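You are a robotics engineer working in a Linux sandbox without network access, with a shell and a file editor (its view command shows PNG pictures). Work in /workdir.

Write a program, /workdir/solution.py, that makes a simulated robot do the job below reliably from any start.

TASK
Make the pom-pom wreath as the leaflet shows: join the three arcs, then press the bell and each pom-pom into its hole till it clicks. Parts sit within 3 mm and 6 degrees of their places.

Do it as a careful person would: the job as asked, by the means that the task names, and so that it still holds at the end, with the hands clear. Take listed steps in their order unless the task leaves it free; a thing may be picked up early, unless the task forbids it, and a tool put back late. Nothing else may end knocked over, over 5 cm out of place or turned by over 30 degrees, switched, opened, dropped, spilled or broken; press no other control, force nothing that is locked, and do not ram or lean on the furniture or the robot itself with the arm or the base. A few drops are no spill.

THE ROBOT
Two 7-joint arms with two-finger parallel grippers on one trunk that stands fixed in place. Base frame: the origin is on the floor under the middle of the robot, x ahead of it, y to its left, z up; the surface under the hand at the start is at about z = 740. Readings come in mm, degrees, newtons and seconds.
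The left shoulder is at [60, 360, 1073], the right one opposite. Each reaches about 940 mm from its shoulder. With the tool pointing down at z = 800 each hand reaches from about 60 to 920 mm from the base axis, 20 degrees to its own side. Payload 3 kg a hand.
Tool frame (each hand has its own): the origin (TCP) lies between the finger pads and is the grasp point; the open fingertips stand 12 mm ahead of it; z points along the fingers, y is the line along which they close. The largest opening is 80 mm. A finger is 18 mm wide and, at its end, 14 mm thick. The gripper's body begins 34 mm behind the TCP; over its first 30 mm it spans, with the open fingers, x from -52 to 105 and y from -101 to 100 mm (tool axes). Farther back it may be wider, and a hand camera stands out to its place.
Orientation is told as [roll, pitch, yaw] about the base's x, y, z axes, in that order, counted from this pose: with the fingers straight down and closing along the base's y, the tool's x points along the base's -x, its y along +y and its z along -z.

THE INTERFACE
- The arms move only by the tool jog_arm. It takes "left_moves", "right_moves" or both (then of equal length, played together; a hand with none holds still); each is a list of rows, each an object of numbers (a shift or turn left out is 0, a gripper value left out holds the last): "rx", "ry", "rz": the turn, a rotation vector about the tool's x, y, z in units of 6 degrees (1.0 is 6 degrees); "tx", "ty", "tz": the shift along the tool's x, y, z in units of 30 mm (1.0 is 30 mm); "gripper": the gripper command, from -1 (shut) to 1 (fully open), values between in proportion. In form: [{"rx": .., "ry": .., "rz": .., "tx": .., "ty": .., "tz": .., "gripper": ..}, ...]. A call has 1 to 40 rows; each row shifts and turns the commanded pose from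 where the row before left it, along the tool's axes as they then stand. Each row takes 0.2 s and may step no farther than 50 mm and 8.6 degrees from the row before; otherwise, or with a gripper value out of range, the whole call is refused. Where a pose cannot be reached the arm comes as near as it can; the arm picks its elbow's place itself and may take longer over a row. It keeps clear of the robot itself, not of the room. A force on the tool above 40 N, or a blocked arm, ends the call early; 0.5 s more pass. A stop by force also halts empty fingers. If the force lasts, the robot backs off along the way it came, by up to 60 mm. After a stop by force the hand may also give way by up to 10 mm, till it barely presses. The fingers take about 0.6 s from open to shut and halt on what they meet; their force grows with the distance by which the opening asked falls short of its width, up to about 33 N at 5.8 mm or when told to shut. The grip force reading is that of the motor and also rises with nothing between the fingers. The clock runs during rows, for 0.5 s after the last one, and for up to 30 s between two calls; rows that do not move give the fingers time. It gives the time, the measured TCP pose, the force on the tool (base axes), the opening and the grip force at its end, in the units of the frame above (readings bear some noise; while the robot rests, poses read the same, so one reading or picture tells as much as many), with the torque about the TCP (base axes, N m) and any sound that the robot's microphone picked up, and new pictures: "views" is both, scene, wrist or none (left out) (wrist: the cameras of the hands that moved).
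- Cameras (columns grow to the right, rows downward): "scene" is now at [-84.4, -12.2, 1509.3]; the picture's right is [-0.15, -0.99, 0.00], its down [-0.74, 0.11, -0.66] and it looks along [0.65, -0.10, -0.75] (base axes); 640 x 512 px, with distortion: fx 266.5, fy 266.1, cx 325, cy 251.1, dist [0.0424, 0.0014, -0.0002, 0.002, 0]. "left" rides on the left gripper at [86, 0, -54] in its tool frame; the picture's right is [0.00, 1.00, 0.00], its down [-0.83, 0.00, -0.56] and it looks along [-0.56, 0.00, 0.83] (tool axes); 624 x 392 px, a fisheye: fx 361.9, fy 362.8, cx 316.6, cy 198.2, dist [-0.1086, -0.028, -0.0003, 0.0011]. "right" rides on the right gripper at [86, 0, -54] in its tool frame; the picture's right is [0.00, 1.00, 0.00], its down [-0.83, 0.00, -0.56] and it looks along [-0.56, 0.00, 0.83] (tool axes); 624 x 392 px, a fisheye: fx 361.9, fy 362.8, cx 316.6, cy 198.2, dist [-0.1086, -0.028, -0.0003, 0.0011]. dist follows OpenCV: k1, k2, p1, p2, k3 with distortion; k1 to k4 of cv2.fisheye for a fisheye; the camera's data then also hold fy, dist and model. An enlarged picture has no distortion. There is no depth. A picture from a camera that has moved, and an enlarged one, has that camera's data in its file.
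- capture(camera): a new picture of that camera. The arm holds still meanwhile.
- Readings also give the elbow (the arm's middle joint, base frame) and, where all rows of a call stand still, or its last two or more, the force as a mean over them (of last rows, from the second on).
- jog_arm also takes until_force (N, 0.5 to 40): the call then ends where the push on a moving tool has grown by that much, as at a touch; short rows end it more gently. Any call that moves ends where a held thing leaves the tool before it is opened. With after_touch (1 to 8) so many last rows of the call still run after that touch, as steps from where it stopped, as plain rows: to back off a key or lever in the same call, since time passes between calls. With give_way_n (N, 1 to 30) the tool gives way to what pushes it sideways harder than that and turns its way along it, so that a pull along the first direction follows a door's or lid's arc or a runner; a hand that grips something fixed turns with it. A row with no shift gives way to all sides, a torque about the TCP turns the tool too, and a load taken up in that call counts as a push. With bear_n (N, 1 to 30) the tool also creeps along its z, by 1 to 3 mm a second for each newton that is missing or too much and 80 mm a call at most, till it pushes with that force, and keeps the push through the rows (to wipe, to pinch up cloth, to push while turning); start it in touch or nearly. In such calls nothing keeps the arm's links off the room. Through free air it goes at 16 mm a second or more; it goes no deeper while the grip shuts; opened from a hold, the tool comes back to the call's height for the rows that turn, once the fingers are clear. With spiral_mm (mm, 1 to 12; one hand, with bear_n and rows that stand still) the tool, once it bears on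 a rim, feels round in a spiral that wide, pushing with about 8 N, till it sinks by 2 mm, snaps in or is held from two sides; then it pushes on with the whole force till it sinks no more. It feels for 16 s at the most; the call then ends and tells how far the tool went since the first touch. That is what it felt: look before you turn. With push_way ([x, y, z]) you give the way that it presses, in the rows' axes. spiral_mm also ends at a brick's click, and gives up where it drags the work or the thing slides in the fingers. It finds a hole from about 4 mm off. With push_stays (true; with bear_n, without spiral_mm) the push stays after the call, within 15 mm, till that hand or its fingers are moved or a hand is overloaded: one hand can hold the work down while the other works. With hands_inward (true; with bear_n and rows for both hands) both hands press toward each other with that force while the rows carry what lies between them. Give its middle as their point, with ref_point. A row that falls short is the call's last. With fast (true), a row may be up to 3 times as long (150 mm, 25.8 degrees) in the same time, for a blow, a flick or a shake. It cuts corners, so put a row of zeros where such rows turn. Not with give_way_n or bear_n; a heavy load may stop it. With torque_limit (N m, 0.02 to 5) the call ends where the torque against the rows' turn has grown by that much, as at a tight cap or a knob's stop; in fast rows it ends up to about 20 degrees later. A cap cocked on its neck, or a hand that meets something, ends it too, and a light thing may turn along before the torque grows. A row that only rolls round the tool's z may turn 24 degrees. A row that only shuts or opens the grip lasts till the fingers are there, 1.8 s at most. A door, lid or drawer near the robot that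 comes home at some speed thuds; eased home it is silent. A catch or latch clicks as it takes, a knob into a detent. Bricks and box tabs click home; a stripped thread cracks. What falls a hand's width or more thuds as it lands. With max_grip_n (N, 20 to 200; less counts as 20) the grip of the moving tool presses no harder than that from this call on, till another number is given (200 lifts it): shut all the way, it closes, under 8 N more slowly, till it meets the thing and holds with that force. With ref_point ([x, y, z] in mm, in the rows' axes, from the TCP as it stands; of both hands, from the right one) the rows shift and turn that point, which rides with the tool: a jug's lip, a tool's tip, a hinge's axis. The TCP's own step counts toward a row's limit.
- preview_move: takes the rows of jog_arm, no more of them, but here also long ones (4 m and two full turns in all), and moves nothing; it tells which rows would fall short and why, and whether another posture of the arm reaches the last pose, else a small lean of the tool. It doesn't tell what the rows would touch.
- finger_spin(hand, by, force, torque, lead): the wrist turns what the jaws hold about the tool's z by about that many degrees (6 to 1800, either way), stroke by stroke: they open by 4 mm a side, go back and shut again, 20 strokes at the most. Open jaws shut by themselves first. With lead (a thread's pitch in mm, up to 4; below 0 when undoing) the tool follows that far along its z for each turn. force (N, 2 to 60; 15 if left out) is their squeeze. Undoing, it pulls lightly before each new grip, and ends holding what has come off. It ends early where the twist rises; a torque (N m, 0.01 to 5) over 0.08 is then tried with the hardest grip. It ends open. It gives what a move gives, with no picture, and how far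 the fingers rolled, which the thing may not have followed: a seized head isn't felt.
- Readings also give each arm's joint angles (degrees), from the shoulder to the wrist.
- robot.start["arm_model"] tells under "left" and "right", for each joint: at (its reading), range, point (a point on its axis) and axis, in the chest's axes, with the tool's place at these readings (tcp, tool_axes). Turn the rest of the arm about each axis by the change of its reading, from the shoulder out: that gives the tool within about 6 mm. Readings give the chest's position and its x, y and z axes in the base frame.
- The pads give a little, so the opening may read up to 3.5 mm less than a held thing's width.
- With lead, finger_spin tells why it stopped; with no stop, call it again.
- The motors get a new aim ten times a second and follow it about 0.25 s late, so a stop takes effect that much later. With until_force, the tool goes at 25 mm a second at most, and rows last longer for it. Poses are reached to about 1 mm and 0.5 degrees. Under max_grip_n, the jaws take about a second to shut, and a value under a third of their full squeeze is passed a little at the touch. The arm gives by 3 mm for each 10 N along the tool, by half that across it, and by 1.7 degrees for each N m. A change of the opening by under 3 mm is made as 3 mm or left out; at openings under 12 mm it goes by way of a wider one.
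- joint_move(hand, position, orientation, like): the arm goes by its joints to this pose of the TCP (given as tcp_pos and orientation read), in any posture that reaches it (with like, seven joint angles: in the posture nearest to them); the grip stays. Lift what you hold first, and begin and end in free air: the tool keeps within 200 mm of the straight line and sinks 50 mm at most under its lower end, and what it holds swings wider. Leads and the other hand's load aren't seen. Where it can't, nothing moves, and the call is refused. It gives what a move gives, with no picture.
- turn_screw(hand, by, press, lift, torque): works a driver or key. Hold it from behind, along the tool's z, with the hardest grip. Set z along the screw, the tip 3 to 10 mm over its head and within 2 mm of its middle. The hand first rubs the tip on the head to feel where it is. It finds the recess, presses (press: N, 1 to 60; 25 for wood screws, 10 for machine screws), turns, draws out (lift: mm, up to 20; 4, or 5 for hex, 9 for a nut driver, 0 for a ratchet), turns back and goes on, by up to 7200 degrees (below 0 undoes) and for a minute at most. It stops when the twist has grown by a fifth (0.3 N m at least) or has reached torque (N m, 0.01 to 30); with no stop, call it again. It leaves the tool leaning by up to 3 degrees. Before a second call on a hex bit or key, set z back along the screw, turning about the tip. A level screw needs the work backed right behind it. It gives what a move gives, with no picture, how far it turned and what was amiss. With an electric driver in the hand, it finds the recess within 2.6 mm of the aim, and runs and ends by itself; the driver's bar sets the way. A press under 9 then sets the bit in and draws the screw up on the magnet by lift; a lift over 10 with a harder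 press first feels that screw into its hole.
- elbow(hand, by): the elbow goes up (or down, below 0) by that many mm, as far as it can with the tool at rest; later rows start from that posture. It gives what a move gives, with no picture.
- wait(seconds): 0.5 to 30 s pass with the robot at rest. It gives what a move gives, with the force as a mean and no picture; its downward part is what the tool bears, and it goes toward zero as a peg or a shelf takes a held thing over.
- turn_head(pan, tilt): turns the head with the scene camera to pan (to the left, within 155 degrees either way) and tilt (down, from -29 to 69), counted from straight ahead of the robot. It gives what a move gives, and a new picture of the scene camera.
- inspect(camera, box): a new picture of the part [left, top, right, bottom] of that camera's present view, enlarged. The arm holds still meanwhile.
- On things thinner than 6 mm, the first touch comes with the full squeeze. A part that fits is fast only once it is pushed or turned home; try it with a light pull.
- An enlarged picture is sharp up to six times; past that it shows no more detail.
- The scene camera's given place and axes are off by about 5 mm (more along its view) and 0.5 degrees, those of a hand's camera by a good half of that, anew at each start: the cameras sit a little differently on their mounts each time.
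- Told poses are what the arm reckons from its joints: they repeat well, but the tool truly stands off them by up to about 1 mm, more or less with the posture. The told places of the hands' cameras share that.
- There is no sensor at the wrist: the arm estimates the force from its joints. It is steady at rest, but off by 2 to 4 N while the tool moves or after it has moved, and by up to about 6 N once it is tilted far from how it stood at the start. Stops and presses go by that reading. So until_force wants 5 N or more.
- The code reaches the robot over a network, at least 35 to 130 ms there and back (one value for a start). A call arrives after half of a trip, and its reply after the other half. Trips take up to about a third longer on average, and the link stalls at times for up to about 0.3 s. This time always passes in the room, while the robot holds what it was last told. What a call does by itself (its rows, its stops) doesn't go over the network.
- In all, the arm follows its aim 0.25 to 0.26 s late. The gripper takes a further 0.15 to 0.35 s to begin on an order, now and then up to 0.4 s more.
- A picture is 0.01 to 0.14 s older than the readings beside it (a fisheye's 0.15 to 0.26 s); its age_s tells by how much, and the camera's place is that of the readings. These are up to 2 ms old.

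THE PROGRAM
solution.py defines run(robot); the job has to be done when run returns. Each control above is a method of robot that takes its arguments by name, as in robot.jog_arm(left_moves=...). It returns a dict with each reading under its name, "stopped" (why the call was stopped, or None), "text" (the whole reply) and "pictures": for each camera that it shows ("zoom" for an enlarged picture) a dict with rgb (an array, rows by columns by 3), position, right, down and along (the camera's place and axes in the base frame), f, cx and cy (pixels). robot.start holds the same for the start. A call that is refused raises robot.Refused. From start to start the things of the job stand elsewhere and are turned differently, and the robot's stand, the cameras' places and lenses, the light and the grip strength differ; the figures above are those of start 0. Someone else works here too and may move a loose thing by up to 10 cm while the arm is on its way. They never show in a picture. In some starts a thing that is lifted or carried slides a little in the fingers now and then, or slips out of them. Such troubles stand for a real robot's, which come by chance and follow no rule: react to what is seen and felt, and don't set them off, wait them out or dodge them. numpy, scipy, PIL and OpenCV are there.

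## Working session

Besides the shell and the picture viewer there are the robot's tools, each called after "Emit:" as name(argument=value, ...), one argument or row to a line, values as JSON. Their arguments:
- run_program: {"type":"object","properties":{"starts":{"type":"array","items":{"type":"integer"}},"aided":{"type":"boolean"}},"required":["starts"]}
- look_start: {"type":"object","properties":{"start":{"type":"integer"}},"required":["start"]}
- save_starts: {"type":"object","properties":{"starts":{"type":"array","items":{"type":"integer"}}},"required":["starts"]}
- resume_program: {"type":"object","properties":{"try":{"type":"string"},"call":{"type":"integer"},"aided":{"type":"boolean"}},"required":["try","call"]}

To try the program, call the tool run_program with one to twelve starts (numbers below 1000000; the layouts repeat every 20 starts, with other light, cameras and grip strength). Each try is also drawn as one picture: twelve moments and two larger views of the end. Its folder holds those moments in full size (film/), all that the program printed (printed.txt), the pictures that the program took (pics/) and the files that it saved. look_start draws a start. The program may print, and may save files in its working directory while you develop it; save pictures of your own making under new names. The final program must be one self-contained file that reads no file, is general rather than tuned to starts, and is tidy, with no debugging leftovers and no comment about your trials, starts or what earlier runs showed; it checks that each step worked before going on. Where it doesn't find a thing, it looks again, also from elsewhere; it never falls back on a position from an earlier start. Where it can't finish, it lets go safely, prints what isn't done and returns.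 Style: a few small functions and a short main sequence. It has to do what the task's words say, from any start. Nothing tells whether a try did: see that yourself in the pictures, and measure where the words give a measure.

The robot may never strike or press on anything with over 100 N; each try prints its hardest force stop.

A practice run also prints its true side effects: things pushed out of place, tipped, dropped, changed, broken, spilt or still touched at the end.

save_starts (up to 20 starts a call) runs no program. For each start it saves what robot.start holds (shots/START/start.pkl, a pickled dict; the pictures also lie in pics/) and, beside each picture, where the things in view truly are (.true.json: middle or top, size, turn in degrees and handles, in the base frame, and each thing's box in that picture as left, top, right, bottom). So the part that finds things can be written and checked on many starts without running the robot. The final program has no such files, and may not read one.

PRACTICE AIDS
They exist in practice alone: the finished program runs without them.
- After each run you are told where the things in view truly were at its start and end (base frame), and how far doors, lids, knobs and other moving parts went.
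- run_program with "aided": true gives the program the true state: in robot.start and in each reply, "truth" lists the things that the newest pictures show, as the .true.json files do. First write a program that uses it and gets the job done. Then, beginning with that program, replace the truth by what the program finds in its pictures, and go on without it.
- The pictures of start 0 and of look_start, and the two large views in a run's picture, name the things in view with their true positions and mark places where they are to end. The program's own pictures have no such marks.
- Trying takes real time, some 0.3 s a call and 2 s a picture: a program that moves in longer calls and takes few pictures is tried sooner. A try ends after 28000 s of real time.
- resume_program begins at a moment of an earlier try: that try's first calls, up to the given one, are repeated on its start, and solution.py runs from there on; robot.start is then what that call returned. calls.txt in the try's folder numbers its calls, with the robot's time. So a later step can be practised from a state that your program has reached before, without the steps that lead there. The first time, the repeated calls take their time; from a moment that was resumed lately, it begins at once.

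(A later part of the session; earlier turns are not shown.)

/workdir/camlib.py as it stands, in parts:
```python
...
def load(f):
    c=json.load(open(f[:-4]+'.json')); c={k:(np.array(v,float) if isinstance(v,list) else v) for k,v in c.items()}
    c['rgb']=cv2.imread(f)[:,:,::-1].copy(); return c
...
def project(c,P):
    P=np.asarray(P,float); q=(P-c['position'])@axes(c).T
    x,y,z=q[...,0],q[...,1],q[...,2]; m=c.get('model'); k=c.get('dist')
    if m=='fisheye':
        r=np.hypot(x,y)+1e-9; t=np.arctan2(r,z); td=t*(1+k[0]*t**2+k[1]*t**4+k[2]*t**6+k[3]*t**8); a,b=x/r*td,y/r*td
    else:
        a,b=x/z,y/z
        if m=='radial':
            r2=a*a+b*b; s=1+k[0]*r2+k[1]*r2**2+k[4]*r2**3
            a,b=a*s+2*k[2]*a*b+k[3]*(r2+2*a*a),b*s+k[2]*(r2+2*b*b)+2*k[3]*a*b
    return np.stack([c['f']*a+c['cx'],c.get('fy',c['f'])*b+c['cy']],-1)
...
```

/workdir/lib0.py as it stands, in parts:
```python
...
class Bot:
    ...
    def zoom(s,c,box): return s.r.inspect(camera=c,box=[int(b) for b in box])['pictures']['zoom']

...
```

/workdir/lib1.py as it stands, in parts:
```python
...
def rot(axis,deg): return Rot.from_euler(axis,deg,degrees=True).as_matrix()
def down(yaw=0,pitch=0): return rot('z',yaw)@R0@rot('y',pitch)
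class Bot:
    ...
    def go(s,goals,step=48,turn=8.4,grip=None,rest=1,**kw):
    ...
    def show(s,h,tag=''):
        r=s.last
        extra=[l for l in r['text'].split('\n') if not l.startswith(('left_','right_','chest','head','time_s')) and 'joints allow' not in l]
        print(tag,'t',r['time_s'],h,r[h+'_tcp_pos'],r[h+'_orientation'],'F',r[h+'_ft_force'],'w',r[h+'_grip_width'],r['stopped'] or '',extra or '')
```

Emit:
run_program(
  starts=[20,21,22,23,24,25,26,27,28,29],
)

```text
start 20: the program ran to its end; ended at 16 s after 6 calls; force stops 0; side effects: none; picture: runs/010_start20/film.png
truly, at the start (base frame, mm): hanger arc middle [728.0, -17.0, 746.0], turned -73.0 degrees; wreath arc middle [468.0, -3.0, 746.0], turned 3.0 degrees; wreath arc middle [648.0, -185.0, 746.0], turned -179.0 degrees; big white pom-pom middle [539.0, 131.0, 760.0], turned -111.0 degrees; wreath bell middle [669.0, -192.0, 770.0], turned 21.0 degrees; big white pom-pom middle [743.0, 109.0, 760.0], turned 103.0 degrees; big green pom-pom middle [809.0, -313.0, 760.0], turned -179.0 degrees; big white pom-pom middle [767.0, -227.0, 760.0], turned -42.0 degrees; big red pom-pom middle [815.0, 50.0, 757.0], turned -101.0 degrees; big white pom-pom middle [887.0, 324.0, 757.0], turned 143.0 degrees; big green pom-pom middle [665.0, -14.0, 760.0], turned -37.0 degrees; big white pom-pom middle [566.0, -433.0, 760.0], turned -121.0 degrees; big red pom-pom middle [682.0, -241.0, 757.0], turned 106.0 degrees; big white pom-pom middle [798.0, -401.0, 760.0], turned -160.0 degrees; big green pom-pom middle [634.0, -80.0, 760.0], turned -160.0 degrees; pom-pom block middle [715.0, 256.0, 751.0], turned -79.0 degrees
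truly, at the end (base frame, mm): hanger arc middle [728.0, -17.0, 746.0], turned -73.0 degrees; wreath arc middle [468.0, -3.0, 746.0], turned 3.0 degrees; wreath arc middle [648.0, -185.0, 746.0], turned -179.0 degrees; big white pom-pom middle [539.0, 131.0, 760.0], turned -111.0 degrees; wreath bell middle [669.0, -192.0, 770.0], turned 21.0 degrees; big white pom-pom middle [743.0, 109.0, 760.0], turned 103.0 degrees; big green pom-pom middle [809.0, -313.0, 760.0], turned -179.0 degrees; big white pom-pom middle [767.0, -227.0, 760.0], turned -42.0 degrees; big red pom-pom middle [815.0, 50.0, 757.0], turned -101.0 degrees; big green pom-pom middle [665.0, -14.0, 760.0], turned -37.0 degrees; big white pom-pom middle [566.0, -433.0, 760.0], turned -121.0 degrees; big red pom-pom middle [682.0, -241.0, 757.0], turned 106.0 degrees; big white pom-pom middle [798.0, -401.0, 760.0], turned -160.0 degrees; big green pom-pom middle [634.0, -80.0, 760.0], turned -160.0 degrees; pom-pom block middle [656.0, -329.0, 751.0], turned -91.0 degrees; pom-pom block middle [715.0, 256.0, 751.0], turned -79.0 degrees
42.340171813964844

start 21: the program ran to its end; ended at 17 s after 6 calls; force stops 0; side effects: none; picture: runs/010_start21/film.png
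truly, at the start (base frame, mm): hanger arc middle [676.0, -109.0, 746.0], turned -75.0 degrees; wreath arc middle [531.0, 29.0, 746.0], turned 21.0 degrees; wreath arc middle [600.0, -282.0, 746.0], turned 175.0 degrees; big white pom-pom middle [620.0, 111.0, 760.0], turned 162.0 degrees; wreath bell middle [627.0, -533.0, 758.0], turned 123.0 degrees; big white pom-pom middle [425.0, -45.0, 760.0], turned 72.0 degrees; big green pom-pom middle [538.0, -556.0, 760.0], turned -151.0 degrees; big white pom-pom middle [436.0, -292.0, 760.0], turned -159.0 degrees; big red pom-pom middle [749.0, -45.0, 757.0], turned 64.0 degrees; big white pom-pom middle [626.0, -34.0, 772.0], turned 103.0 degrees; big green pom-pom middle [350.0, 96.0, 757.0], turned 76.0 degrees; big white pom-pom middle [752.0, -479.0, 760.0], turned -17.0 degrees; big red pom-pom middle [720.0, -402.0, 760.0], turned 13.0 degrees; big white pom-pom middle [649.0, -296.0, 772.0], turned 21.0 degrees; big green pom-pom middle [556.0, -145.0, 760.0], turned -118.0 degrees; pom-pom block middle [513.0, 174.0, 751.0], turned -71.0 degrees
truly, at the end (base frame, mm): hanger arc middle [676.0, -109.0, 746.0], turned -75.0 degrees; wreath arc middle [531.0, 29.0, 746.0], turned 21.0 degrees; wreath arc middle [600.0, -282.0, 746.0], turned 175.0 degrees; big white pom-pom middle [620.0, 111.0, 760.0], turned 162.0 degrees; wreath bell middle [627.0, -533.0, 758.0], turned 123.0 degrees; big white pom-pom middle [425.0, -45.0, 760.0], turned 72.0 degrees; big green pom-pom middle [538.0, -556.0, 760.0], turned -151.0 degrees; big white pom-pom middle [436.0, -292.0, 760.0], turned -159.0 degrees; big red pom-pom middle [749.0, -45.0, 757.0], turned 64.0 degrees; big white pom-pom middle [626.0, -34.0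, 772.0], turned 103.0 degrees; big green pom-pom middle [350.0, 96.0, 757.0], turned 76.0 degrees; big white pom-pom middle [752.0, -479.0, 760.0], turned -17.0 degrees; big red pom-pom middle [720.0, -402.0, 760.0], turned 13.0 degrees; big white pom-pom middle [649.0, -296.0, 772.0], turned 21.0 degrees; big green pom-pom middle [556.0, -145.0, 760.0], turned -118.0 degrees; pom-pom block middle [513.0, 174.0, 751.0], turned -71.0 degrees
42.80977249145508

start 22: the program ran to its end; ended at 16 s after 6 calls; force stops 0; side effects: none; picture: runs/010_start22/film.png
truly, at the start (base frame, mm): hanger arc middle [671.0, -8.0, 746.0], turned 1.0 degrees; wreath arc middle [599.0, 152.0, 746.0], turned -4.0 degrees; wreath arc middle [584.0, -126.0, 746.0], turned -178.0 degrees; big white pom-pom middle [370.0, 274.0, 757.0], turned -161.0 degrees; wreath bell middle [725.0, -345.0, 758.0], turned 148.0 degrees; big white pom-pom middle [519.0, -17.0, 757.0], turned 108.0 degrees; big green pom-pom middle [563.0, -384.0, 760.0], turned 165.0 degrees; big white pom-pom middle [668.0, -185.0, 761.0], turned 140.0 degrees; big red pom-pom middle [722.0, 189.0, 760.0], turned 34.0 degrees; big white pom-pom middle [621.0, 174.0, 772.0], turned -3.0 degrees; big green pom-pom middle [573.0, 57.0, 757.0], turned 14.0 degrees; big white pom-pom middle [733.0, -280.0, 760.0], turned 36.0 degrees; big red pom-pom middle [453.0, -157.0, 760.0], turned 171.0 degrees; big white pom-pom middle [598.0, -183.0, 757.0], turned 115.0 degrees; big green pom-pom middle [546.0, 425.0, 760.0], turned -23.0 degrees; pom-pom block middle [595.0, -270.0, 751.0], turned -90.0 degrees
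truly, at the end (base frame, mm): hanger arc middle [671.0, -8.0, 746.0], turned 1.0 degrees; wreath arc middle [599.0, 152.0, 746.0], turned -4.0 degrees; wreath arc middle [584.0, -126.0, 746.0], turned -178.0 degrees; big white pom-pom middle [370.0, 274.0, 757.0], turned -161.0 degrees; wreath bell middle [725.0, -345.0, 758.0], turned 148.0 degrees; big white pom-pom middle [519.0, -17.0, 757.0], turned 108.0 degrees; big green pom-pom middle [563.0, -384.0, 760.0], turned 165.0 degrees; big white pom-pom middle [668.0, -185.0, 761.0], turned 140.0 degrees; big red pom-pom middle [722.0, 189.0, 760.0], turned 34.0 degrees; big white pom-pom middle [621.0, 174.0, 772.0], turned -3.0 degrees; big green pom-pom middle [573.0, 57.0, 757.0], turned 14.0 degrees; big white pom-pom middle [733.0, -280.0, 760.0], turned 36.0 degrees; big red pom-pom middle [453.0, -157.0, 760.0], turned 171.0 degrees; big white pom-pom middle [598.0, -183.0, 757.0], turned 115.0 degrees; big green pom-pom middle [546.0, 425.0, 760.0], turned -23.0 degrees; pom-pom block middle [595.0, -270.0, 751.0], turned -90.0 degrees
46.93392324447632

start 23: the program ran to its end; ended at 16 s after 6 calls; force stops 0; side effects: none; picture: runs/010_start23/film.png
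truly, at the start (base frame, mm): hanger arc middle [672.0, -16.0, 746.0], turned -50.0 degrees; wreath arc middle [413.0, -30.0, 746.0], turned -19.0 degrees; wreath arc middle [584.0, -226.0, 746.0], turned -178.0 degrees; big white pom-pom middle [465.0, 94.0, 760.0], turned -149.0 degrees; wreath bell middle [709.0, -316.0, 763.0], turned 31.0 degrees; big white pom-pom middle [595.0, -109.0, 760.0], turned -125.0 degrees; big green pom-pom middle [706.0, -274.0, 760.0], turned -80.0 degrees; big white pom-pom middle [745.0, -238.0, 760.0], turned -159.0 degrees; big red pom-pom middle [730.0, 275.0, 760.0], turned -7.0 degrees; big white pom-pom middle [766.0, 184.0, 760.0], turned -100.0 degrees; big green pom-pom middle [561.0, 360.0, 760.0], turned -81.0 degrees; big white pom-pom middle [721.0, -426.0, 760.0], turned 10.0 degrees; big red pom-pom middle [439.0, -306.0, 760.0], turned -123.0 degrees; big white pom-pom middle [560.0, -259.0, 772.0], turned -28.0 degrees; big green pom-pom middle [375.0, -136.0, 757.0], turned 70.0 degrees; pom-pom block middle [581.0, -371.0, 751.0], turned -92.0 degrees
truly, at the end (base frame, mm): hanger arc middle [672.0, -16.0, 746.0], turned -50.0 degrees; wreath arc middle [413.0, -30.0, 746.0], turned -19.0 degrees; wreath arc middle [584.0, -226.0, 746.0], turned -178.0 degrees; big white pom-pom middle [465.0, 94.0, 760.0], turned -149.0 degrees; wreath bell middle [709.0, -316.0, 763.0], turned 31.0 degrees; big white pom-pom middle [595.0, -109.0, 760.0], turned -125.0 degrees; big green pom-pom middle [706.0, -274.0, 760.0], turned -80.0 degrees; big white pom-pom middle [745.0, -238.0, 760.0], turned -159.0 degrees; big red pom-pom middle [730.0, 275.0, 760.0], turned -7.0 degrees; big white pom-pom middle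 [766.0, 184.0, 760.0], turned -100.0 degrees; big green pom-pom middle [561.0, 360.0, 760.0], turned -81.0 degrees; big white pom-pom middle [721.0, -426.0, 760.0], turned 10.0 degrees; big red pom-pom middle [439.0, -306.0, 760.0], turned -123.0 degrees; big white pom-pom middle [560.0, -259.0, 772.0], turned -28.0 degrees; big green pom-pom middle [375.0, -136.0, 757.0], turned 70.0 degrees; pom-pom block middle [579.0, 224.0, 751.0], turned -85.0 degrees
53.277642250061035

start 24: the program ran to its end; ended at 17 s after 6 calls; force stops 0; side effects: none; picture: runs/010_start24/film.png
truly, at the start (base frame, mm): hanger arc middle [656.0, -89.0, 746.0], turned -55.0 degrees; wreath arc middle [510.0, -7.0, 746.0], turned 22.0 degrees; wreath arc middle [669.0, -281.0, 746.0], turned 176.0 degrees; big white pom-pom middle [450.0, -35.0, 772.0], turned 115.0 degrees; wreath bell middle [594.0, -314.0, 758.0], turned -40.0 degrees; big white pom-pom middle [538.0, -44.0, 760.0], turned 17.0 degrees; big green pom-pom middle [489.0, -533.0, 760.0], turned 153.0 degrees; big white pom-pom middle [724.0, -508.0, 760.0], turned 77.0 degrees; big red pom-pom middle [573.0, 289.0, 757.0], turned 74.0 degrees; big white pom-pom middle [588.0, 24.0, 772.0], turned -79.0 degrees; big green pom-pom middle [599.0, 316.0, 760.0], turned 69.0 degrees; big white pom-pom middle [655.0, -531.0, 760.0], turned 8.0 degrees; big red pom-pom middle [766.0, -411.0, 760.0], turned -96.0 degrees; big white pom-pom middle [463.0, -396.0, 760.0], turned 179.0 degrees; big green pom-pom middle [673.0, -160.0, 772.0], turned -149.0 degrees; pom-pom block middle [595.0, -420.0, 751.0], turned -90.0 degrees
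truly, at the end (base frame, mm): hanger arc middle [656.0, -89.0, 746.0], turned -55.0 degrees; wreath arc middle [510.0, -7.0, 746.0], turned 22.0 degrees; wreath arc middle [669.0, -281.0, 746.0], turned 176.0 degrees; big white pom-pom middle [450.0, -35.0, 772.0], turned 115.0 degrees; wreath bell middle [594.0, -314.0, 758.0], turned -40.0 degrees; big white pom-pom middle [538.0, -44.0, 760.0], turned 17.0 degrees; big green pom-pom middle [489.0, -533.0, 760.0], turned 153.0 degrees; big white pom-pom middle [724.0, -508.0, 760.0], turned 77.0 degrees; big red pom-pom middle [573.0, 289.0, 757.0], turned 74.0 degrees; big white pom-pom middle [588.0, 24.0, 772.0], turned -79.0 degrees; big green pom-pom middle [599.0, 316.0, 760.0], turned 69.0 degrees; big white pom-pom middle [655.0, -531.0, 760.0], turned 8.0 degrees; big red pom-pom middle [766.0, -411.0, 760.0], turned -96.0 degrees; big white pom-pom middle [463.0, -396.0, 760.0], turned 179.0 degrees; big green pom-pom middle [673.0, -160.0, 772.0], turned -149.0 degrees; pom-pom block middle [573.0, 186.0, 751.0], turned -106.0 degrees
33.793277740478516

start 25: the program ran to its end; ended at 17 s after 6 calls; force stops 0; side effects: none; picture: runs/010_start25/film.png
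truly, at the start (base frame, mm): hanger arc middle [666.0, -111.0, 746.0], turned -74.0 degrees; wreath arc middle [553.0, 12.0, 746.0], turned 3.0 degrees; wreath arc middle [571.0, -285.0, 746.0], turned -173.0 degrees; big white pom-pom middle [761.0, 78.0, 757.0], turned 123.0 degrees; wreath bell middle [703.0, -426.0, 760.0], turned -22.0 degrees; big white pom-pom middle [551.0, -76.0, 757.0], turned 44.0 degrees; big green pom-pom middle [740.0, -480.0, 760.0], turned -11.0 degrees; big white pom-pom middle [446.0, -365.0, 760.0], turned -142.0 degrees; big red pom-pom middle [541.0, 261.0, 760.0], turned 157.0 degrees; big white pom-pom middle [666.0, 257.0, 760.0], turned 28.0 degrees; big green pom-pom middle [469.0, 66.0, 760.0], turned -168.0 degrees; big white pom-pom middle [632.0, -569.0, 757.0], turned 37.0 degrees; big red pom-pom middle [544.0, -551.0, 760.0], turned -144.0 degrees; big white pom-pom middle [744.0, -323.0, 760.0], turned -42.0 degrees; big green pom-pom middle [750.0, 31.0, 760.0], turned -141.0 degrees; pom-pom block middle [595.0, -420.0, 751.0], turned -90.0 degrees
truly, at the end (base frame, mm): hanger arc middle [666.0, -111.0, 746.0], turned -74.0 degrees; wreath arc middle [553.0, 12.0, 746.0], turned 3.0 degrees; wreath arc middle [571.0, -285.0, 746.0], turned -173.0 degrees; big white pom-pom middle [761.0, 78.0, 757.0], turned 123.0 degrees; wreath bell middle [703.0, -426.0, 760.0], turned -22.0 degrees; big white pom-pom middle [551.0, -76.0, 757.0], turned 44.0 degrees; big green pom-pom middle [740.0, -480.0, 760.0], turned -11.0 degrees; big white pom-pom middle [446.0, -365.0, 760.0], turned -142.0 degrees; big red pom-pom middle [541.0, 261.0, 760.0], turned 157.0 degrees; big white pom-pom middle [666.0, 257.0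, 760.0], turned 28.0 degrees; big green pom-pom middle [469.0, 66.0, 760.0], turned -168.0 degrees; big white pom-pom middle [632.0, -569.0, 757.0], turned 37.0 degrees; big red pom-pom middle [544.0, -551.0, 760.0], turned -144.0 degrees; big white pom-pom middle [744.0, -323.0, 760.0], turned -42.0 degrees; big green pom-pom middle [750.0, 31.0, 760.0], turned -141.0 degrees; pom-pom block middle [579.0, 156.0, 751.0], turned -89.0 degrees
50.92984223365784

start 26: the program ran to its end; ended at 16 s after 6 calls; force stops 0; side effects: none; picture: runs/010_start26/film.png
truly, at the start (base frame, mm): hanger arc middle [637.0, -77.0, 746.0], turned -164.0 degrees; wreath arc middle [622.0, 76.0, 746.0], turned 0.0 degrees; wreath arc middle [584.0, -226.0, 746.0], turned -178.0 degrees; big white pom-pom middle [442.0, 277.0, 760.0], turned 136.0 degrees; wreath bell middle [663.0, -292.0, 754.0], turned 44.0 degrees; big white pom-pom middle [746.0, 115.0, 760.0], turned -77.0 degrees; big green pom-pom middle [460.0, -241.0, 760.0], turned -134.0 degrees; big white pom-pom middle [467.0, -361.0, 760.0], turned 176.0 degrees; big red pom-pom middle [523.0, 318.0, 760.0], turned -171.0 degrees; big white pom-pom middle [759.0, 240.0, 760.0], turned 144.0 degrees; big green pom-pom middle [680.0, 53.0, 772.0], turned 109.0 degrees; big white pom-pom middle [657.0, -484.0, 760.0], turned -173.0 degrees; big red pom-pom middle [738.0, -271.0, 760.0], turned 107.0 degrees; big white pom-pom middle [734.0, -459.0, 760.0], turned 156.0 degrees; big green pom-pom middle [469.0, -101.0, 760.0], turned 27.0 degrees; pom-pom block middle [595.0, 210.0, 751.0], turned -90.0 degrees
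truly, at the end (base frame, mm): hanger arc middle [637.0, -77.0, 746.0], turned -164.0 degrees; wreath arc middle [622.0, 76.0, 746.0], turned 0.0 degrees; wreath arc middle [584.0, -226.0, 746.0], turned -178.0 degrees; big white pom-pom middle [442.0, 277.0, 760.0], turned 136.0 degrees; wreath bell middle [663.0, -292.0, 754.0], turned 44.0 degrees; big white pom-pom middle [746.0, 115.0, 760.0], turned -77.0 degrees; big green pom-pom middle [460.0, -241.0, 760.0], turned -134.0 degrees; big white pom-pom middle [467.0, -361.0, 760.0], turned 176.0 degrees; big red pom-pom middle [523.0, 318.0, 760.0], turned -171.0 degrees; big white pom-pom middle [759.0, 240.0, 760.0], turned 144.0 degrees; big green pom-pom middle [680.0, 53.0, 772.0], turned 109.0 degrees; big white pom-pom middle [657.0, -484.0, 760.0], turned -173.0 degrees; big red pom-pom middle [738.0, -271.0, 760.0], turned 107.0 degrees; big white pom-pom middle [734.0, -459.0, 760.0], turned 156.0 degrees; big green pom-pom middle [469.0, -101.0, 760.0], turned 27.0 degrees; pom-pom block middle [595.0, 210.0, 751.0], turned -90.0 degrees
40.6929030418396

start 27: the program ran to its end; ended at 16 s after 6 calls; force stops 0; side effects: none; picture: runs/010_start27/film.png
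truly, at the start (base frame, mm): hanger arc middle [692.0, 148.0, 746.0], turned -74.0 degrees; wreath arc middle [511.0, 142.0, 746.0], turned 74.0 degrees; wreath arc middle [583.0, -27.0, 746.0], turned -179.0 degrees; big white pom-pom middle [645.0, 337.0, 760.0], turned 44.0 degrees; wreath bell middle [741.0, -239.0, 758.0], turned 141.0 degrees; big white pom-pom middle [739.0, 173.0, 757.0], turned 29.0 degrees; big green pom-pom middle [566.0, -278.0, 760.0], turned 61.0 degrees; big white pom-pom middle [605.0, -78.0, 764.0], turned -88.0 degrees; big red pom-pom middle [590.0, 507.0, 760.0], turned -30.0 degrees; big white pom-pom middle [694.0, 258.0, 760.0], turned 154.0 degrees; big green pom-pom middle [619.0, 193.0, 763.0], turned -23.0 degrees; big white pom-pom middle [444.0, -196.0, 760.0], turned -4.0 degrees; big red pom-pom middle [485.0, -283.0, 760.0], turned 161.0 degrees; big white pom-pom middle [744.0, -81.0, 760.0], turned 94.0 degrees; big green pom-pom middle [457.0, 467.0, 760.0], turned -6.0 degrees; turned post middle [583.0, -377.0, 825.0], turned -90.0 degrees
truly, at the end (base frame, mm): hanger arc middle [692.0, 148.0, 746.0], turned -74.0 degrees; wreath arc middle [511.0, 142.0, 746.0], turned 74.0 degrees; wreath arc middle [583.0, -27.0, 746.0], turned -179.0 degrees; big white pom-pom middle [645.0, 337.0, 760.0], turned 44.0 degrees; wreath bell middle [741.0, -239.0, 758.0], turned 141.0 degrees; big white pom-pom middle [739.0, 173.0, 757.0], turned 29.0 degrees; big green pom-pom middle [566.0, -278.0, 760.0], turned 61.0 degrees; big white pom-pom middle [605.0, -78.0, 764.0], turned -88.0 degrees; big red pom-pom middle [590.0, 507.0, 760.0], turned -30.0 degrees; big white pom-pom middle [694.0, 258.0, 760.0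], turned 154.0 degrees; big green pom-pom middle [619.0, 193.0, 763.0], turned -23.0 degrees; big white pom-pom middle [444.0, -196.0, 760.0], turned -4.0 degrees; big red pom-pom middle [485.0, -283.0, 760.0], turned 161.0 degrees; big white pom-pom middle [744.0, -81.0, 760.0], turned 94.0 degrees; big green pom-pom middle [457.0, 467.0, 760.0], turned -6.0 degrees; turned post middle [583.0, -377.0, 825.0], turned -90.0 degrees
47.101412773132324

start 28: the program ran to its end; ended at 16 s after 6 calls; force stops 0; side effects: none; picture: runs/010_start28/film.png
truly, at the start (base frame, mm): hanger arc middle [677.0, 132.0, 746.0], turned -74.0 degrees; wreath arc middle [404.0, 168.0, 746.0], turned -145.0 degrees; wreath arc middle [574.0, -37.0, 746.0], turned 5.0 degrees; big white pom-pom middle [613.0, 277.0, 760.0], turned -179.0 degrees; wreath bell middle [473.0, -256.0, 758.0], turned -162.0 degrees; big white pom-pom middle [464.0, 406.0, 760.0], turned -126.0 degrees; big green pom-pom middle [658.0, -265.0, 760.0], turned 165.0 degrees; big white pom-pom middle [458.0, -39.0, 760.0], turned 179.0 degrees; big red pom-pom middle [756.0, 443.0, 760.0], turned -94.0 degrees; big white pom-pom middle [526.0, 210.0, 763.0], turned -26.0 degrees; big green pom-pom middle [711.0, 80.0, 772.0], turned -123.0 degrees; big white pom-pom middle [725.0, -271.0, 760.0], turned 34.0 degrees; big red pom-pom middle [612.0, -77.0, 757.0], turned 124.0 degrees; big white pom-pom middle [539.0, -34.0, 772.0], turned 83.0 degrees; big green pom-pom middle [534.0, 514.0, 760.0], turned 139.0 degrees; pom-pom block middle [580.0, -163.0, 751.0], turned -89.0 degrees
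truly, at the end (base frame, mm): hanger arc middle [677.0, 132.0, 746.0], turned -74.0 degrees; wreath arc middle [404.0, 168.0, 746.0], turned -145.0 degrees; wreath arc middle [574.0, -37.0, 746.0], turned 5.0 degrees; big white pom-pom middle [613.0, 277.0, 760.0], turned -179.0 degrees; wreath bell middle [473.0, -256.0, 758.0], turned -162.0 degrees; big white pom-pom middle [464.0, 406.0, 760.0], turned -126.0 degrees; big green pom-pom middle [658.0, -265.0, 760.0], turned 165.0 degrees; big white pom-pom middle [458.0, -39.0, 760.0], turned 179.0 degrees; big red pom-pom middle [756.0, 443.0, 760.0], turned -94.0 degrees; big white pom-pom middle [526.0, 210.0, 763.0], turned -26.0 degrees; big green pom-pom middle [711.0, 80.0, 772.0], turned -123.0 degrees; big white pom-pom middle [725.0, -271.0, 760.0], turned 34.0 degrees; big red pom-pom middle [612.0, -77.0, 757.0], turned 124.0 degrees; big white pom-pom middle [539.0, -34.0, 772.0], turned 83.0 degrees; big green pom-pom middle [534.0, 514.0, 760.0], turned 139.0 degrees; turned post middle [583.0, -377.0, 825.0], turned -90.0 degrees
43.99755263328552

start 29: the program ran to its end; ended at 16 s after 6 calls; force stops 0; side effects: none; picture: runs/010_start29/film.png
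truly, at the start (base frame, mm): hanger arc middle [631.0, -33.0, 746.0], turned -2.0 degrees; wreath arc middle [490.0, 115.0, 746.0], turned 7.0 degrees; wreath arc middle [548.0, -180.0, 746.0], turned -176.0 degrees; big white pom-pom middle [488.0, 171.0, 759.0], turned -152.0 degrees; wreath bell middle [653.0, -224.0, 754.0], turned -64.0 degrees; big white pom-pom middle [421.0, 159.0, 760.0], turned 176.0 degrees; big green pom-pom middle [550.0, -237.0, 757.0], turned 111.0 degrees; big white pom-pom middle [480.0, -432.0, 760.0], turned 21.0 degrees; big red pom-pom middle [579.0, -61.0, 772.0], turned 54.0 degrees; big white pom-pom middle [614.0, 166.0, 762.0], turned -75.0 degrees; big green pom-pom middle [697.0, 76.0, 758.0], turned 19.0 degrees; big white pom-pom middle [596.0, -451.0, 760.0], turned -93.0 degrees; big red pom-pom middle [439.0, -353.0, 760.0], turned 42.0 degrees; big white pom-pom middle [727.0, -313.0, 760.0], turned 99.0 degrees; big green pom-pom middle [688.0, 108.0, 760.0], turned -37.0 degrees; pom-pom block middle [558.0, 248.0, 751.0], turned -97.0 degrees
truly, at the end (base frame, mm): hanger arc middle [631.0, -33.0, 746.0], turned -2.0 degrees; wreath arc middle [490.0, 115.0, 746.0], turned 7.0 degrees; wreath arc middle [548.0, -180.0, 746.0], turned -176.0 degrees; big white pom-pom middle [488.0, 171.0, 759.0], turned -152.0 degrees; wreath bell middle [653.0, -224.0, 754.0], turned -64.0 degrees; big white pom-pom middle [421.0, 159.0, 760.0], turned 176.0 degrees; big green pom-pom middle [550.0, -237.0, 757.0], turned 111.0 degrees; big white pom-pom middle [480.0, -432.0, 760.0], turned 21.0 degrees; big red pom-pom middle [579.0, -61.0, 772.0], turned 54.0 degrees; big white pom-pom middle [614.0, 166.0, 762.0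], turned -75.0 degrees; big green pom-pom middle [697.0, 76.0, 758.0], turned 19.0 degrees; big white pom-pom middle [596.0, -451.0, 760.0], turned -93.0 degrees; big red pom-pom middle [439.0, -353.0, 760.0], turned 42.0 degrees; big white pom-pom middle [727.0, -313.0, 760.0], turned 99.0 degrees; big green pom-pom middle [688.0, 108.0, 760.0], turned -37.0 degrees; pom-pom block middle [558.0, 248.0, 751.0], turned -97.0 degrees
33.05215859413147
```

```bash
cd /workdir; ls runs; ls runs/010*/pics
```

```text
002_start1
003_start0
004_start0
005_start0
006_start0
007_start0
008_start0
009_start0
010_start20
010_start21
010_start22
010_start23
010_start24
010_start25
010_start26
010_start27
010_start28
010_start29
runs/010_start20/pics:
000_left.json
000_left.png
000_right.json
000_right.png
000_scene.json
000_scene.png
001_left.json
001_left.png
001_right.json
001_right.png
002_left.json
002_left.png
002_right.json
002_right.png
003_left.json
003_left.png
003_right.json
003_right.png
005_left.json
005_left.png
005_right.json
005_right.png
006_left.json
006_left.png
006_right.json
006_right.png
008_left.json
008_left.png
008_right.json
008_right.png

runs/010_start21/pics:
000_left.json
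000_left.png
000_right.json
000_right.png
000_scene.json
000_scene.png
001_left.json
001_left.png
001_right.json
001_right.png
002_left.json
002_left.png
002_right.json
002_right.png
004_left.json
004_left.png
004_right.json
004_right.png
005_left.json
005_left.png
005_right.json
005_right.png
006_left.json
006_left.png
006_right.json
006_right.png
008_left.json
008_left.png
008_right.json
008_right.png

runs/010_start22/pics:
000_left.json
000_left.png
000_right.json
000_right.png
000_scene.json
000_scene.png
001_left.json
001_left.png
001_right.json
001_right.png
002_left.json
002_left.png
002_right.json
002_right.png
003_left.json
003_left.png
003_right.json
003_right.png
005_left.json
005_left.png
005_right.json
005_right.png
006_left.json
006_left.png
006_right.json
006_right.png
008_left.json
008_left.png
008_right.json
008_right.png

runs/010_start23/pics:
000_left.json
000_left.png
000_right.json
000_right.png
000_scene.json
000_scene.png
001_left.json
001_left.png
001_right.json
001_right.png
002_left.json
002_left.png
002_right.json
002_right.png
003_left.json
003_left.png
003_right.json
003_right.png
005_left.json
005_left.png
005_right.json
005_right.png
006_left.json
006_left.png
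006_right.json
006_right.png
008_left.json
008_left.png
008_right.json
008_right.png

runs/010_start24/pics:
000_left.json
000_left.png
000_right.json
000_right.png
000_scene.json
000_scene.png
001_left.json
001_left.png
001_right.json
001_right.png
002_left.json
002_left.png
002_right.json
002_right.png
004_left.json
004_left.png
004_right.json
004_right.png
005_left.json
005_left.png
005_right.json
005_right.png
006_left.json
006_left.png
006_right.json
006_right.png
008_left.json
008_left.png
008_right.json
008_right.png

runs/010_start25/pics:
000_left.json
000_left.png
000_right.json
000_right.png
000_scene.json
000_scene.png
001_left.json
001_left.png
001_right.json
001_right.png
002_left.json
002_left.png
002_right.json
002_right.png
003_left.json
003_left.png
003_right.json
003_right.png
005_left.json
005_left.png
005_right.json
005_right.png
006_left.json
006_left.png
006_right.json
006_right.png
008_left.json
008_left.png
008_right.json
008_right.png

runs/010_start26/pics:
000_left.json
000_left.png
000_right.json
000_right.png
000_scene.json
000_scene.png
001_left.json
001_left.png
001_right.json
001_right.png
002_left.json
002_left.png
002_right.json
002_right.png
003_left.json
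003_left.png
003_right.json
003_right.png
005_left.json
005_left.png
005_right.json
005_right.png
006_left.json
006_left.png
006_right.json
006_right.png
008_left.json
008_left.png
008_right.json
008_right.png

runs/010_start27/pics:
000_left.json
000_left.png
000_right.json
000_right.png
000_scene.json
000_scene.png
001_left.json
001_left.png
001_right.json
001_right.png
002_left.json
002_left.png
002_right.json
002_right.png
003_left.json
003_left.png
003_right.json
003_right.png
005_left.json
005_left.png
005_right.json
005_right.png
006_left.json
006_left.png
006_right.json
006_right.png
008_left.json
008_left.png
008_right.json
008_right.png

runs/010_start28/pics:
000_left.json
000_left.png
000_right.json
000_right.png
000_scene.json
000_scene.png
001_left.json
001_left.png
001_right.json
001_right.png
002_left.json
002_left.png
002_right.json
002_right.png
003_left.json
003_left.png
003_right.json
003_right.png
005_left.json
005_left.png
005_right.json
005_right.png
006_left.json
006_left.png
006_right.json
006_right.png
008_left.json
008_left.png
008_right.json
008_right.png

runs/010_start29/pics:
000_left.json
000_left.png
000_right.json
000_right.png
000_scene.json
000_scene.png
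001_left.json
001_left.png
001_right.json
001_right.png
002_left.json
002_left.png
002_right.json
002_right.png
003_left.json
003_left.png
003_right.json
003_right.png
005_left.json
005_left.png
005_right.json
005_right.png
006_left.json
006_left.png
006_right.json
006_right.png
008_left.json
008_left.png
008_right.json
008_right.png
```

```bash
cd /workdir
cat >> camlib.py <<'E'
def survey(run):
    d=glob.glob(f'runs/{run}*')[0]
    return [dict(load(f),cam=f.split('_')[-1][:-4]) for f in sorted(glob.glob(d+'/pics/*.png')) if ('_left' in f or '_right' in f) and '/000_' not in f]
def truth(s):
    seen={}
    for k in (s%20,):
        for c in ['scene','right','left']:
            for t in json.load(open(f'shots/{k}/pics/000_{c}.true.json'))['things']: seen[(t['name'],tuple(t['centre']))]=t
    return list(seen.values())
E
python3 -c "
from camlib import *
V=survey('010_start25')
o=np.vstack([np.hstack([cv2.resize(v['rgb'],None,fx=.7,fy=.7,interpolation=cv2.INTER_AREA) for v in V[i:i+3]]) for i in range(0,12,3)])
cv2.imwrite('v/a.png',o[:,:,::-1])
"
```

```text
(no output)
```

View /workdir/v/a.png

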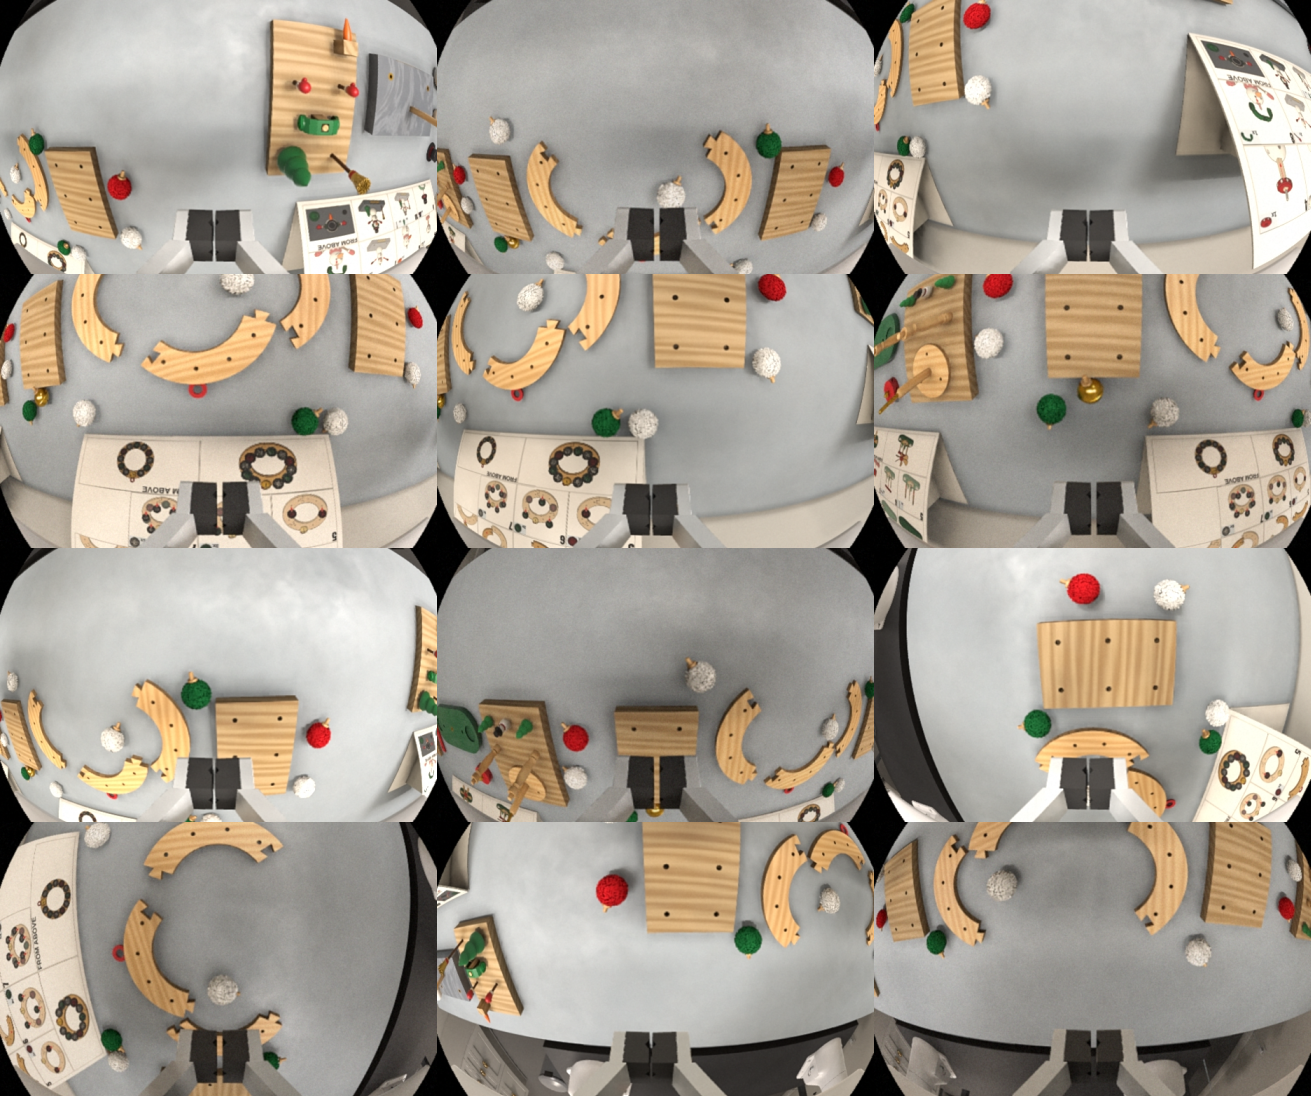

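```bash
cd /workdir; cat > exp.py <<'E'
def run(robot):
    b=Bot(robot); A=np.array
    RL=rot('x',-90)@down(0,34)
    b.go({'left':(A([520,330,1080.]),RL),'right':(A([480,-170,1010.]),down(0))},grip=50,rest=3)
    for yaw in (0,90):
        b.go({'right':(A([480,-170,1010.]),down(yaw))},grip=50,rest=3); b.show('right')
        robot.inspect(camera='left',box=[225,110,405,290])
    b.go({'right':(A([480,-170,1010.]),down(90))},grip=50,rest=3)
    robot.turn_head(pan=0,tilt=35)
E
cat lib1.py exp.py > solution.py
```

```text
(no output)
```

Emit:
run_program(
  starts=[5],
)

```text
start 5: the program ran to its end; ended at 11 s after 7 calls; force stops 0; side effects: none; picture: runs/011_start5/film.png
truly, at the start (base frame, mm): hanger arc middle [666.0, -111.0, 746.0], turned -74.0 degrees; wreath arc middle [553.0, 12.0, 746.0], turned 3.0 degrees; wreath arc middle [571.0, -285.0, 746.0], turned -173.0 degrees; big white pom-pom middle [761.0, 78.0, 757.0], turned 123.0 degrees; wreath bell middle [703.0, -426.0, 760.0], turned -22.0 degrees; big white pom-pom middle [551.0, -76.0, 757.0], turned 44.0 degrees; big green pom-pom middle [740.0, -480.0, 760.0], turned -11.0 degrees; big white pom-pom middle [446.0, -365.0, 760.0], turned -142.0 degrees; big red pom-pom middle [541.0, 261.0, 760.0], turned 157.0 degrees; big white pom-pom middle [666.0, 257.0, 760.0], turned 28.0 degrees; big green pom-pom middle [469.0, 66.0, 760.0], turned -168.0 degrees; big white pom-pom middle [632.0, -569.0, 757.0], turned 37.0 degrees; big red pom-pom middle [544.0, -551.0, 760.0], turned -144.0 degrees; big white pom-pom middle [744.0, -323.0, 760.0], turned -42.0 degrees; big green pom-pom middle [750.0, 31.0, 760.0], turned -141.0 degrees; pom-pom block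 middle [595.0, -420.0, 751.0], turned -90.0 degrees
truly, at the end (base frame, mm): hanger arc middle [666.0, -111.0, 746.0], turned -74.0 degrees; wreath arc middle [553.0, 12.0, 746.0], turned 3.0 degrees; wreath arc middle [571.0, -285.0, 746.0], turned -173.0 degrees; big white pom-pom middle [761.0, 78.0, 757.0], turned 123.0 degrees; wreath bell middle [703.0, -426.0, 760.0], turned -22.0 degrees; big white pom-pom middle [551.0, -76.0, 757.0], turned 44.0 degrees; big green pom-pom middle [740.0, -480.0, 760.0], turned -11.0 degrees; big white pom-pom middle [446.0, -365.0, 760.0], turned -142.0 degrees; big red pom-pom middle [541.0, 261.0, 760.0], turned 157.0 degrees; big white pom-pom middle [666.0, 257.0, 760.0], turned 28.0 degrees; big green pom-pom middle [469.0, 66.0, 760.0], turned -168.0 degrees; big white pom-pom middle [632.0, -569.0, 757.0], turned 37.0 degrees; big red pom-pom middle [544.0, -551.0, 760.0], turned -144.0 degrees; big white pom-pom middle [744.0, -323.0, 760.0], turned -42.0 degrees; big green pom-pom middle [750.0, 31.0, 760.0], turned -141.0 degrees; tall fir tree middle [490.0, 520.0, 798.0], turned -90.0 degrees
 t 5.0 right [480.4, -170.1, 1010.5] [0.0, 0.1, 0.0] F [-0.5, -2.6, -0.6] w 50.1  
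 t 8.4 right [480.3, -170.1, 1010.5] [0.2, 0.1, 89.9] F [-1.2, -1.0, 0.0] w 50.1
```

```bash
cd /workdir; cat > t1.py <<'E'
from camlib import *
fs=sorted(glob.glob('runs/011*/pics/*zoom.png')); out=[]
for f in fs:
    c=load(f); g=np.arange(-150,150,0.5); X,Z=np.meshgrid(g,np.arange(260,-30,-0.5))
    uv=project(c,np.stack([480+X,X*0-170,1010+Z],-1)).astype(np.float32)
    im=cv2.remap(c['rgb'],uv[...,0],uv[...,1],cv2.INTER_LINEAR).copy()
    for k in range(-140,141,20):
        cv2.line(im,(2*(k+150),0),(2*(k+150),579),(0,120,255),1) if k%40==0 else None; cv2.putText(im,str(k),(2*(k+150)-10,575),0,.33,(255,0,0))
    for k in range(0,260,20):
        cv2.line(im,(0,2*(260-k)),(599,2*(260-k)),(0,120,255),1) if k%40==0 else None; cv2.putText(im,str(k),(0,2*(260-k)+3),0,.33,(255,0,0))
    out.append(im); print(c['position'])
cv2.imwrite('v/a.png',np.hstack(out)[:,:,::-1])
E
python3 t1.py
```

```text
[ 479.4  422.5 1081.2]
[ 479.4  422.4 1081.2]
```

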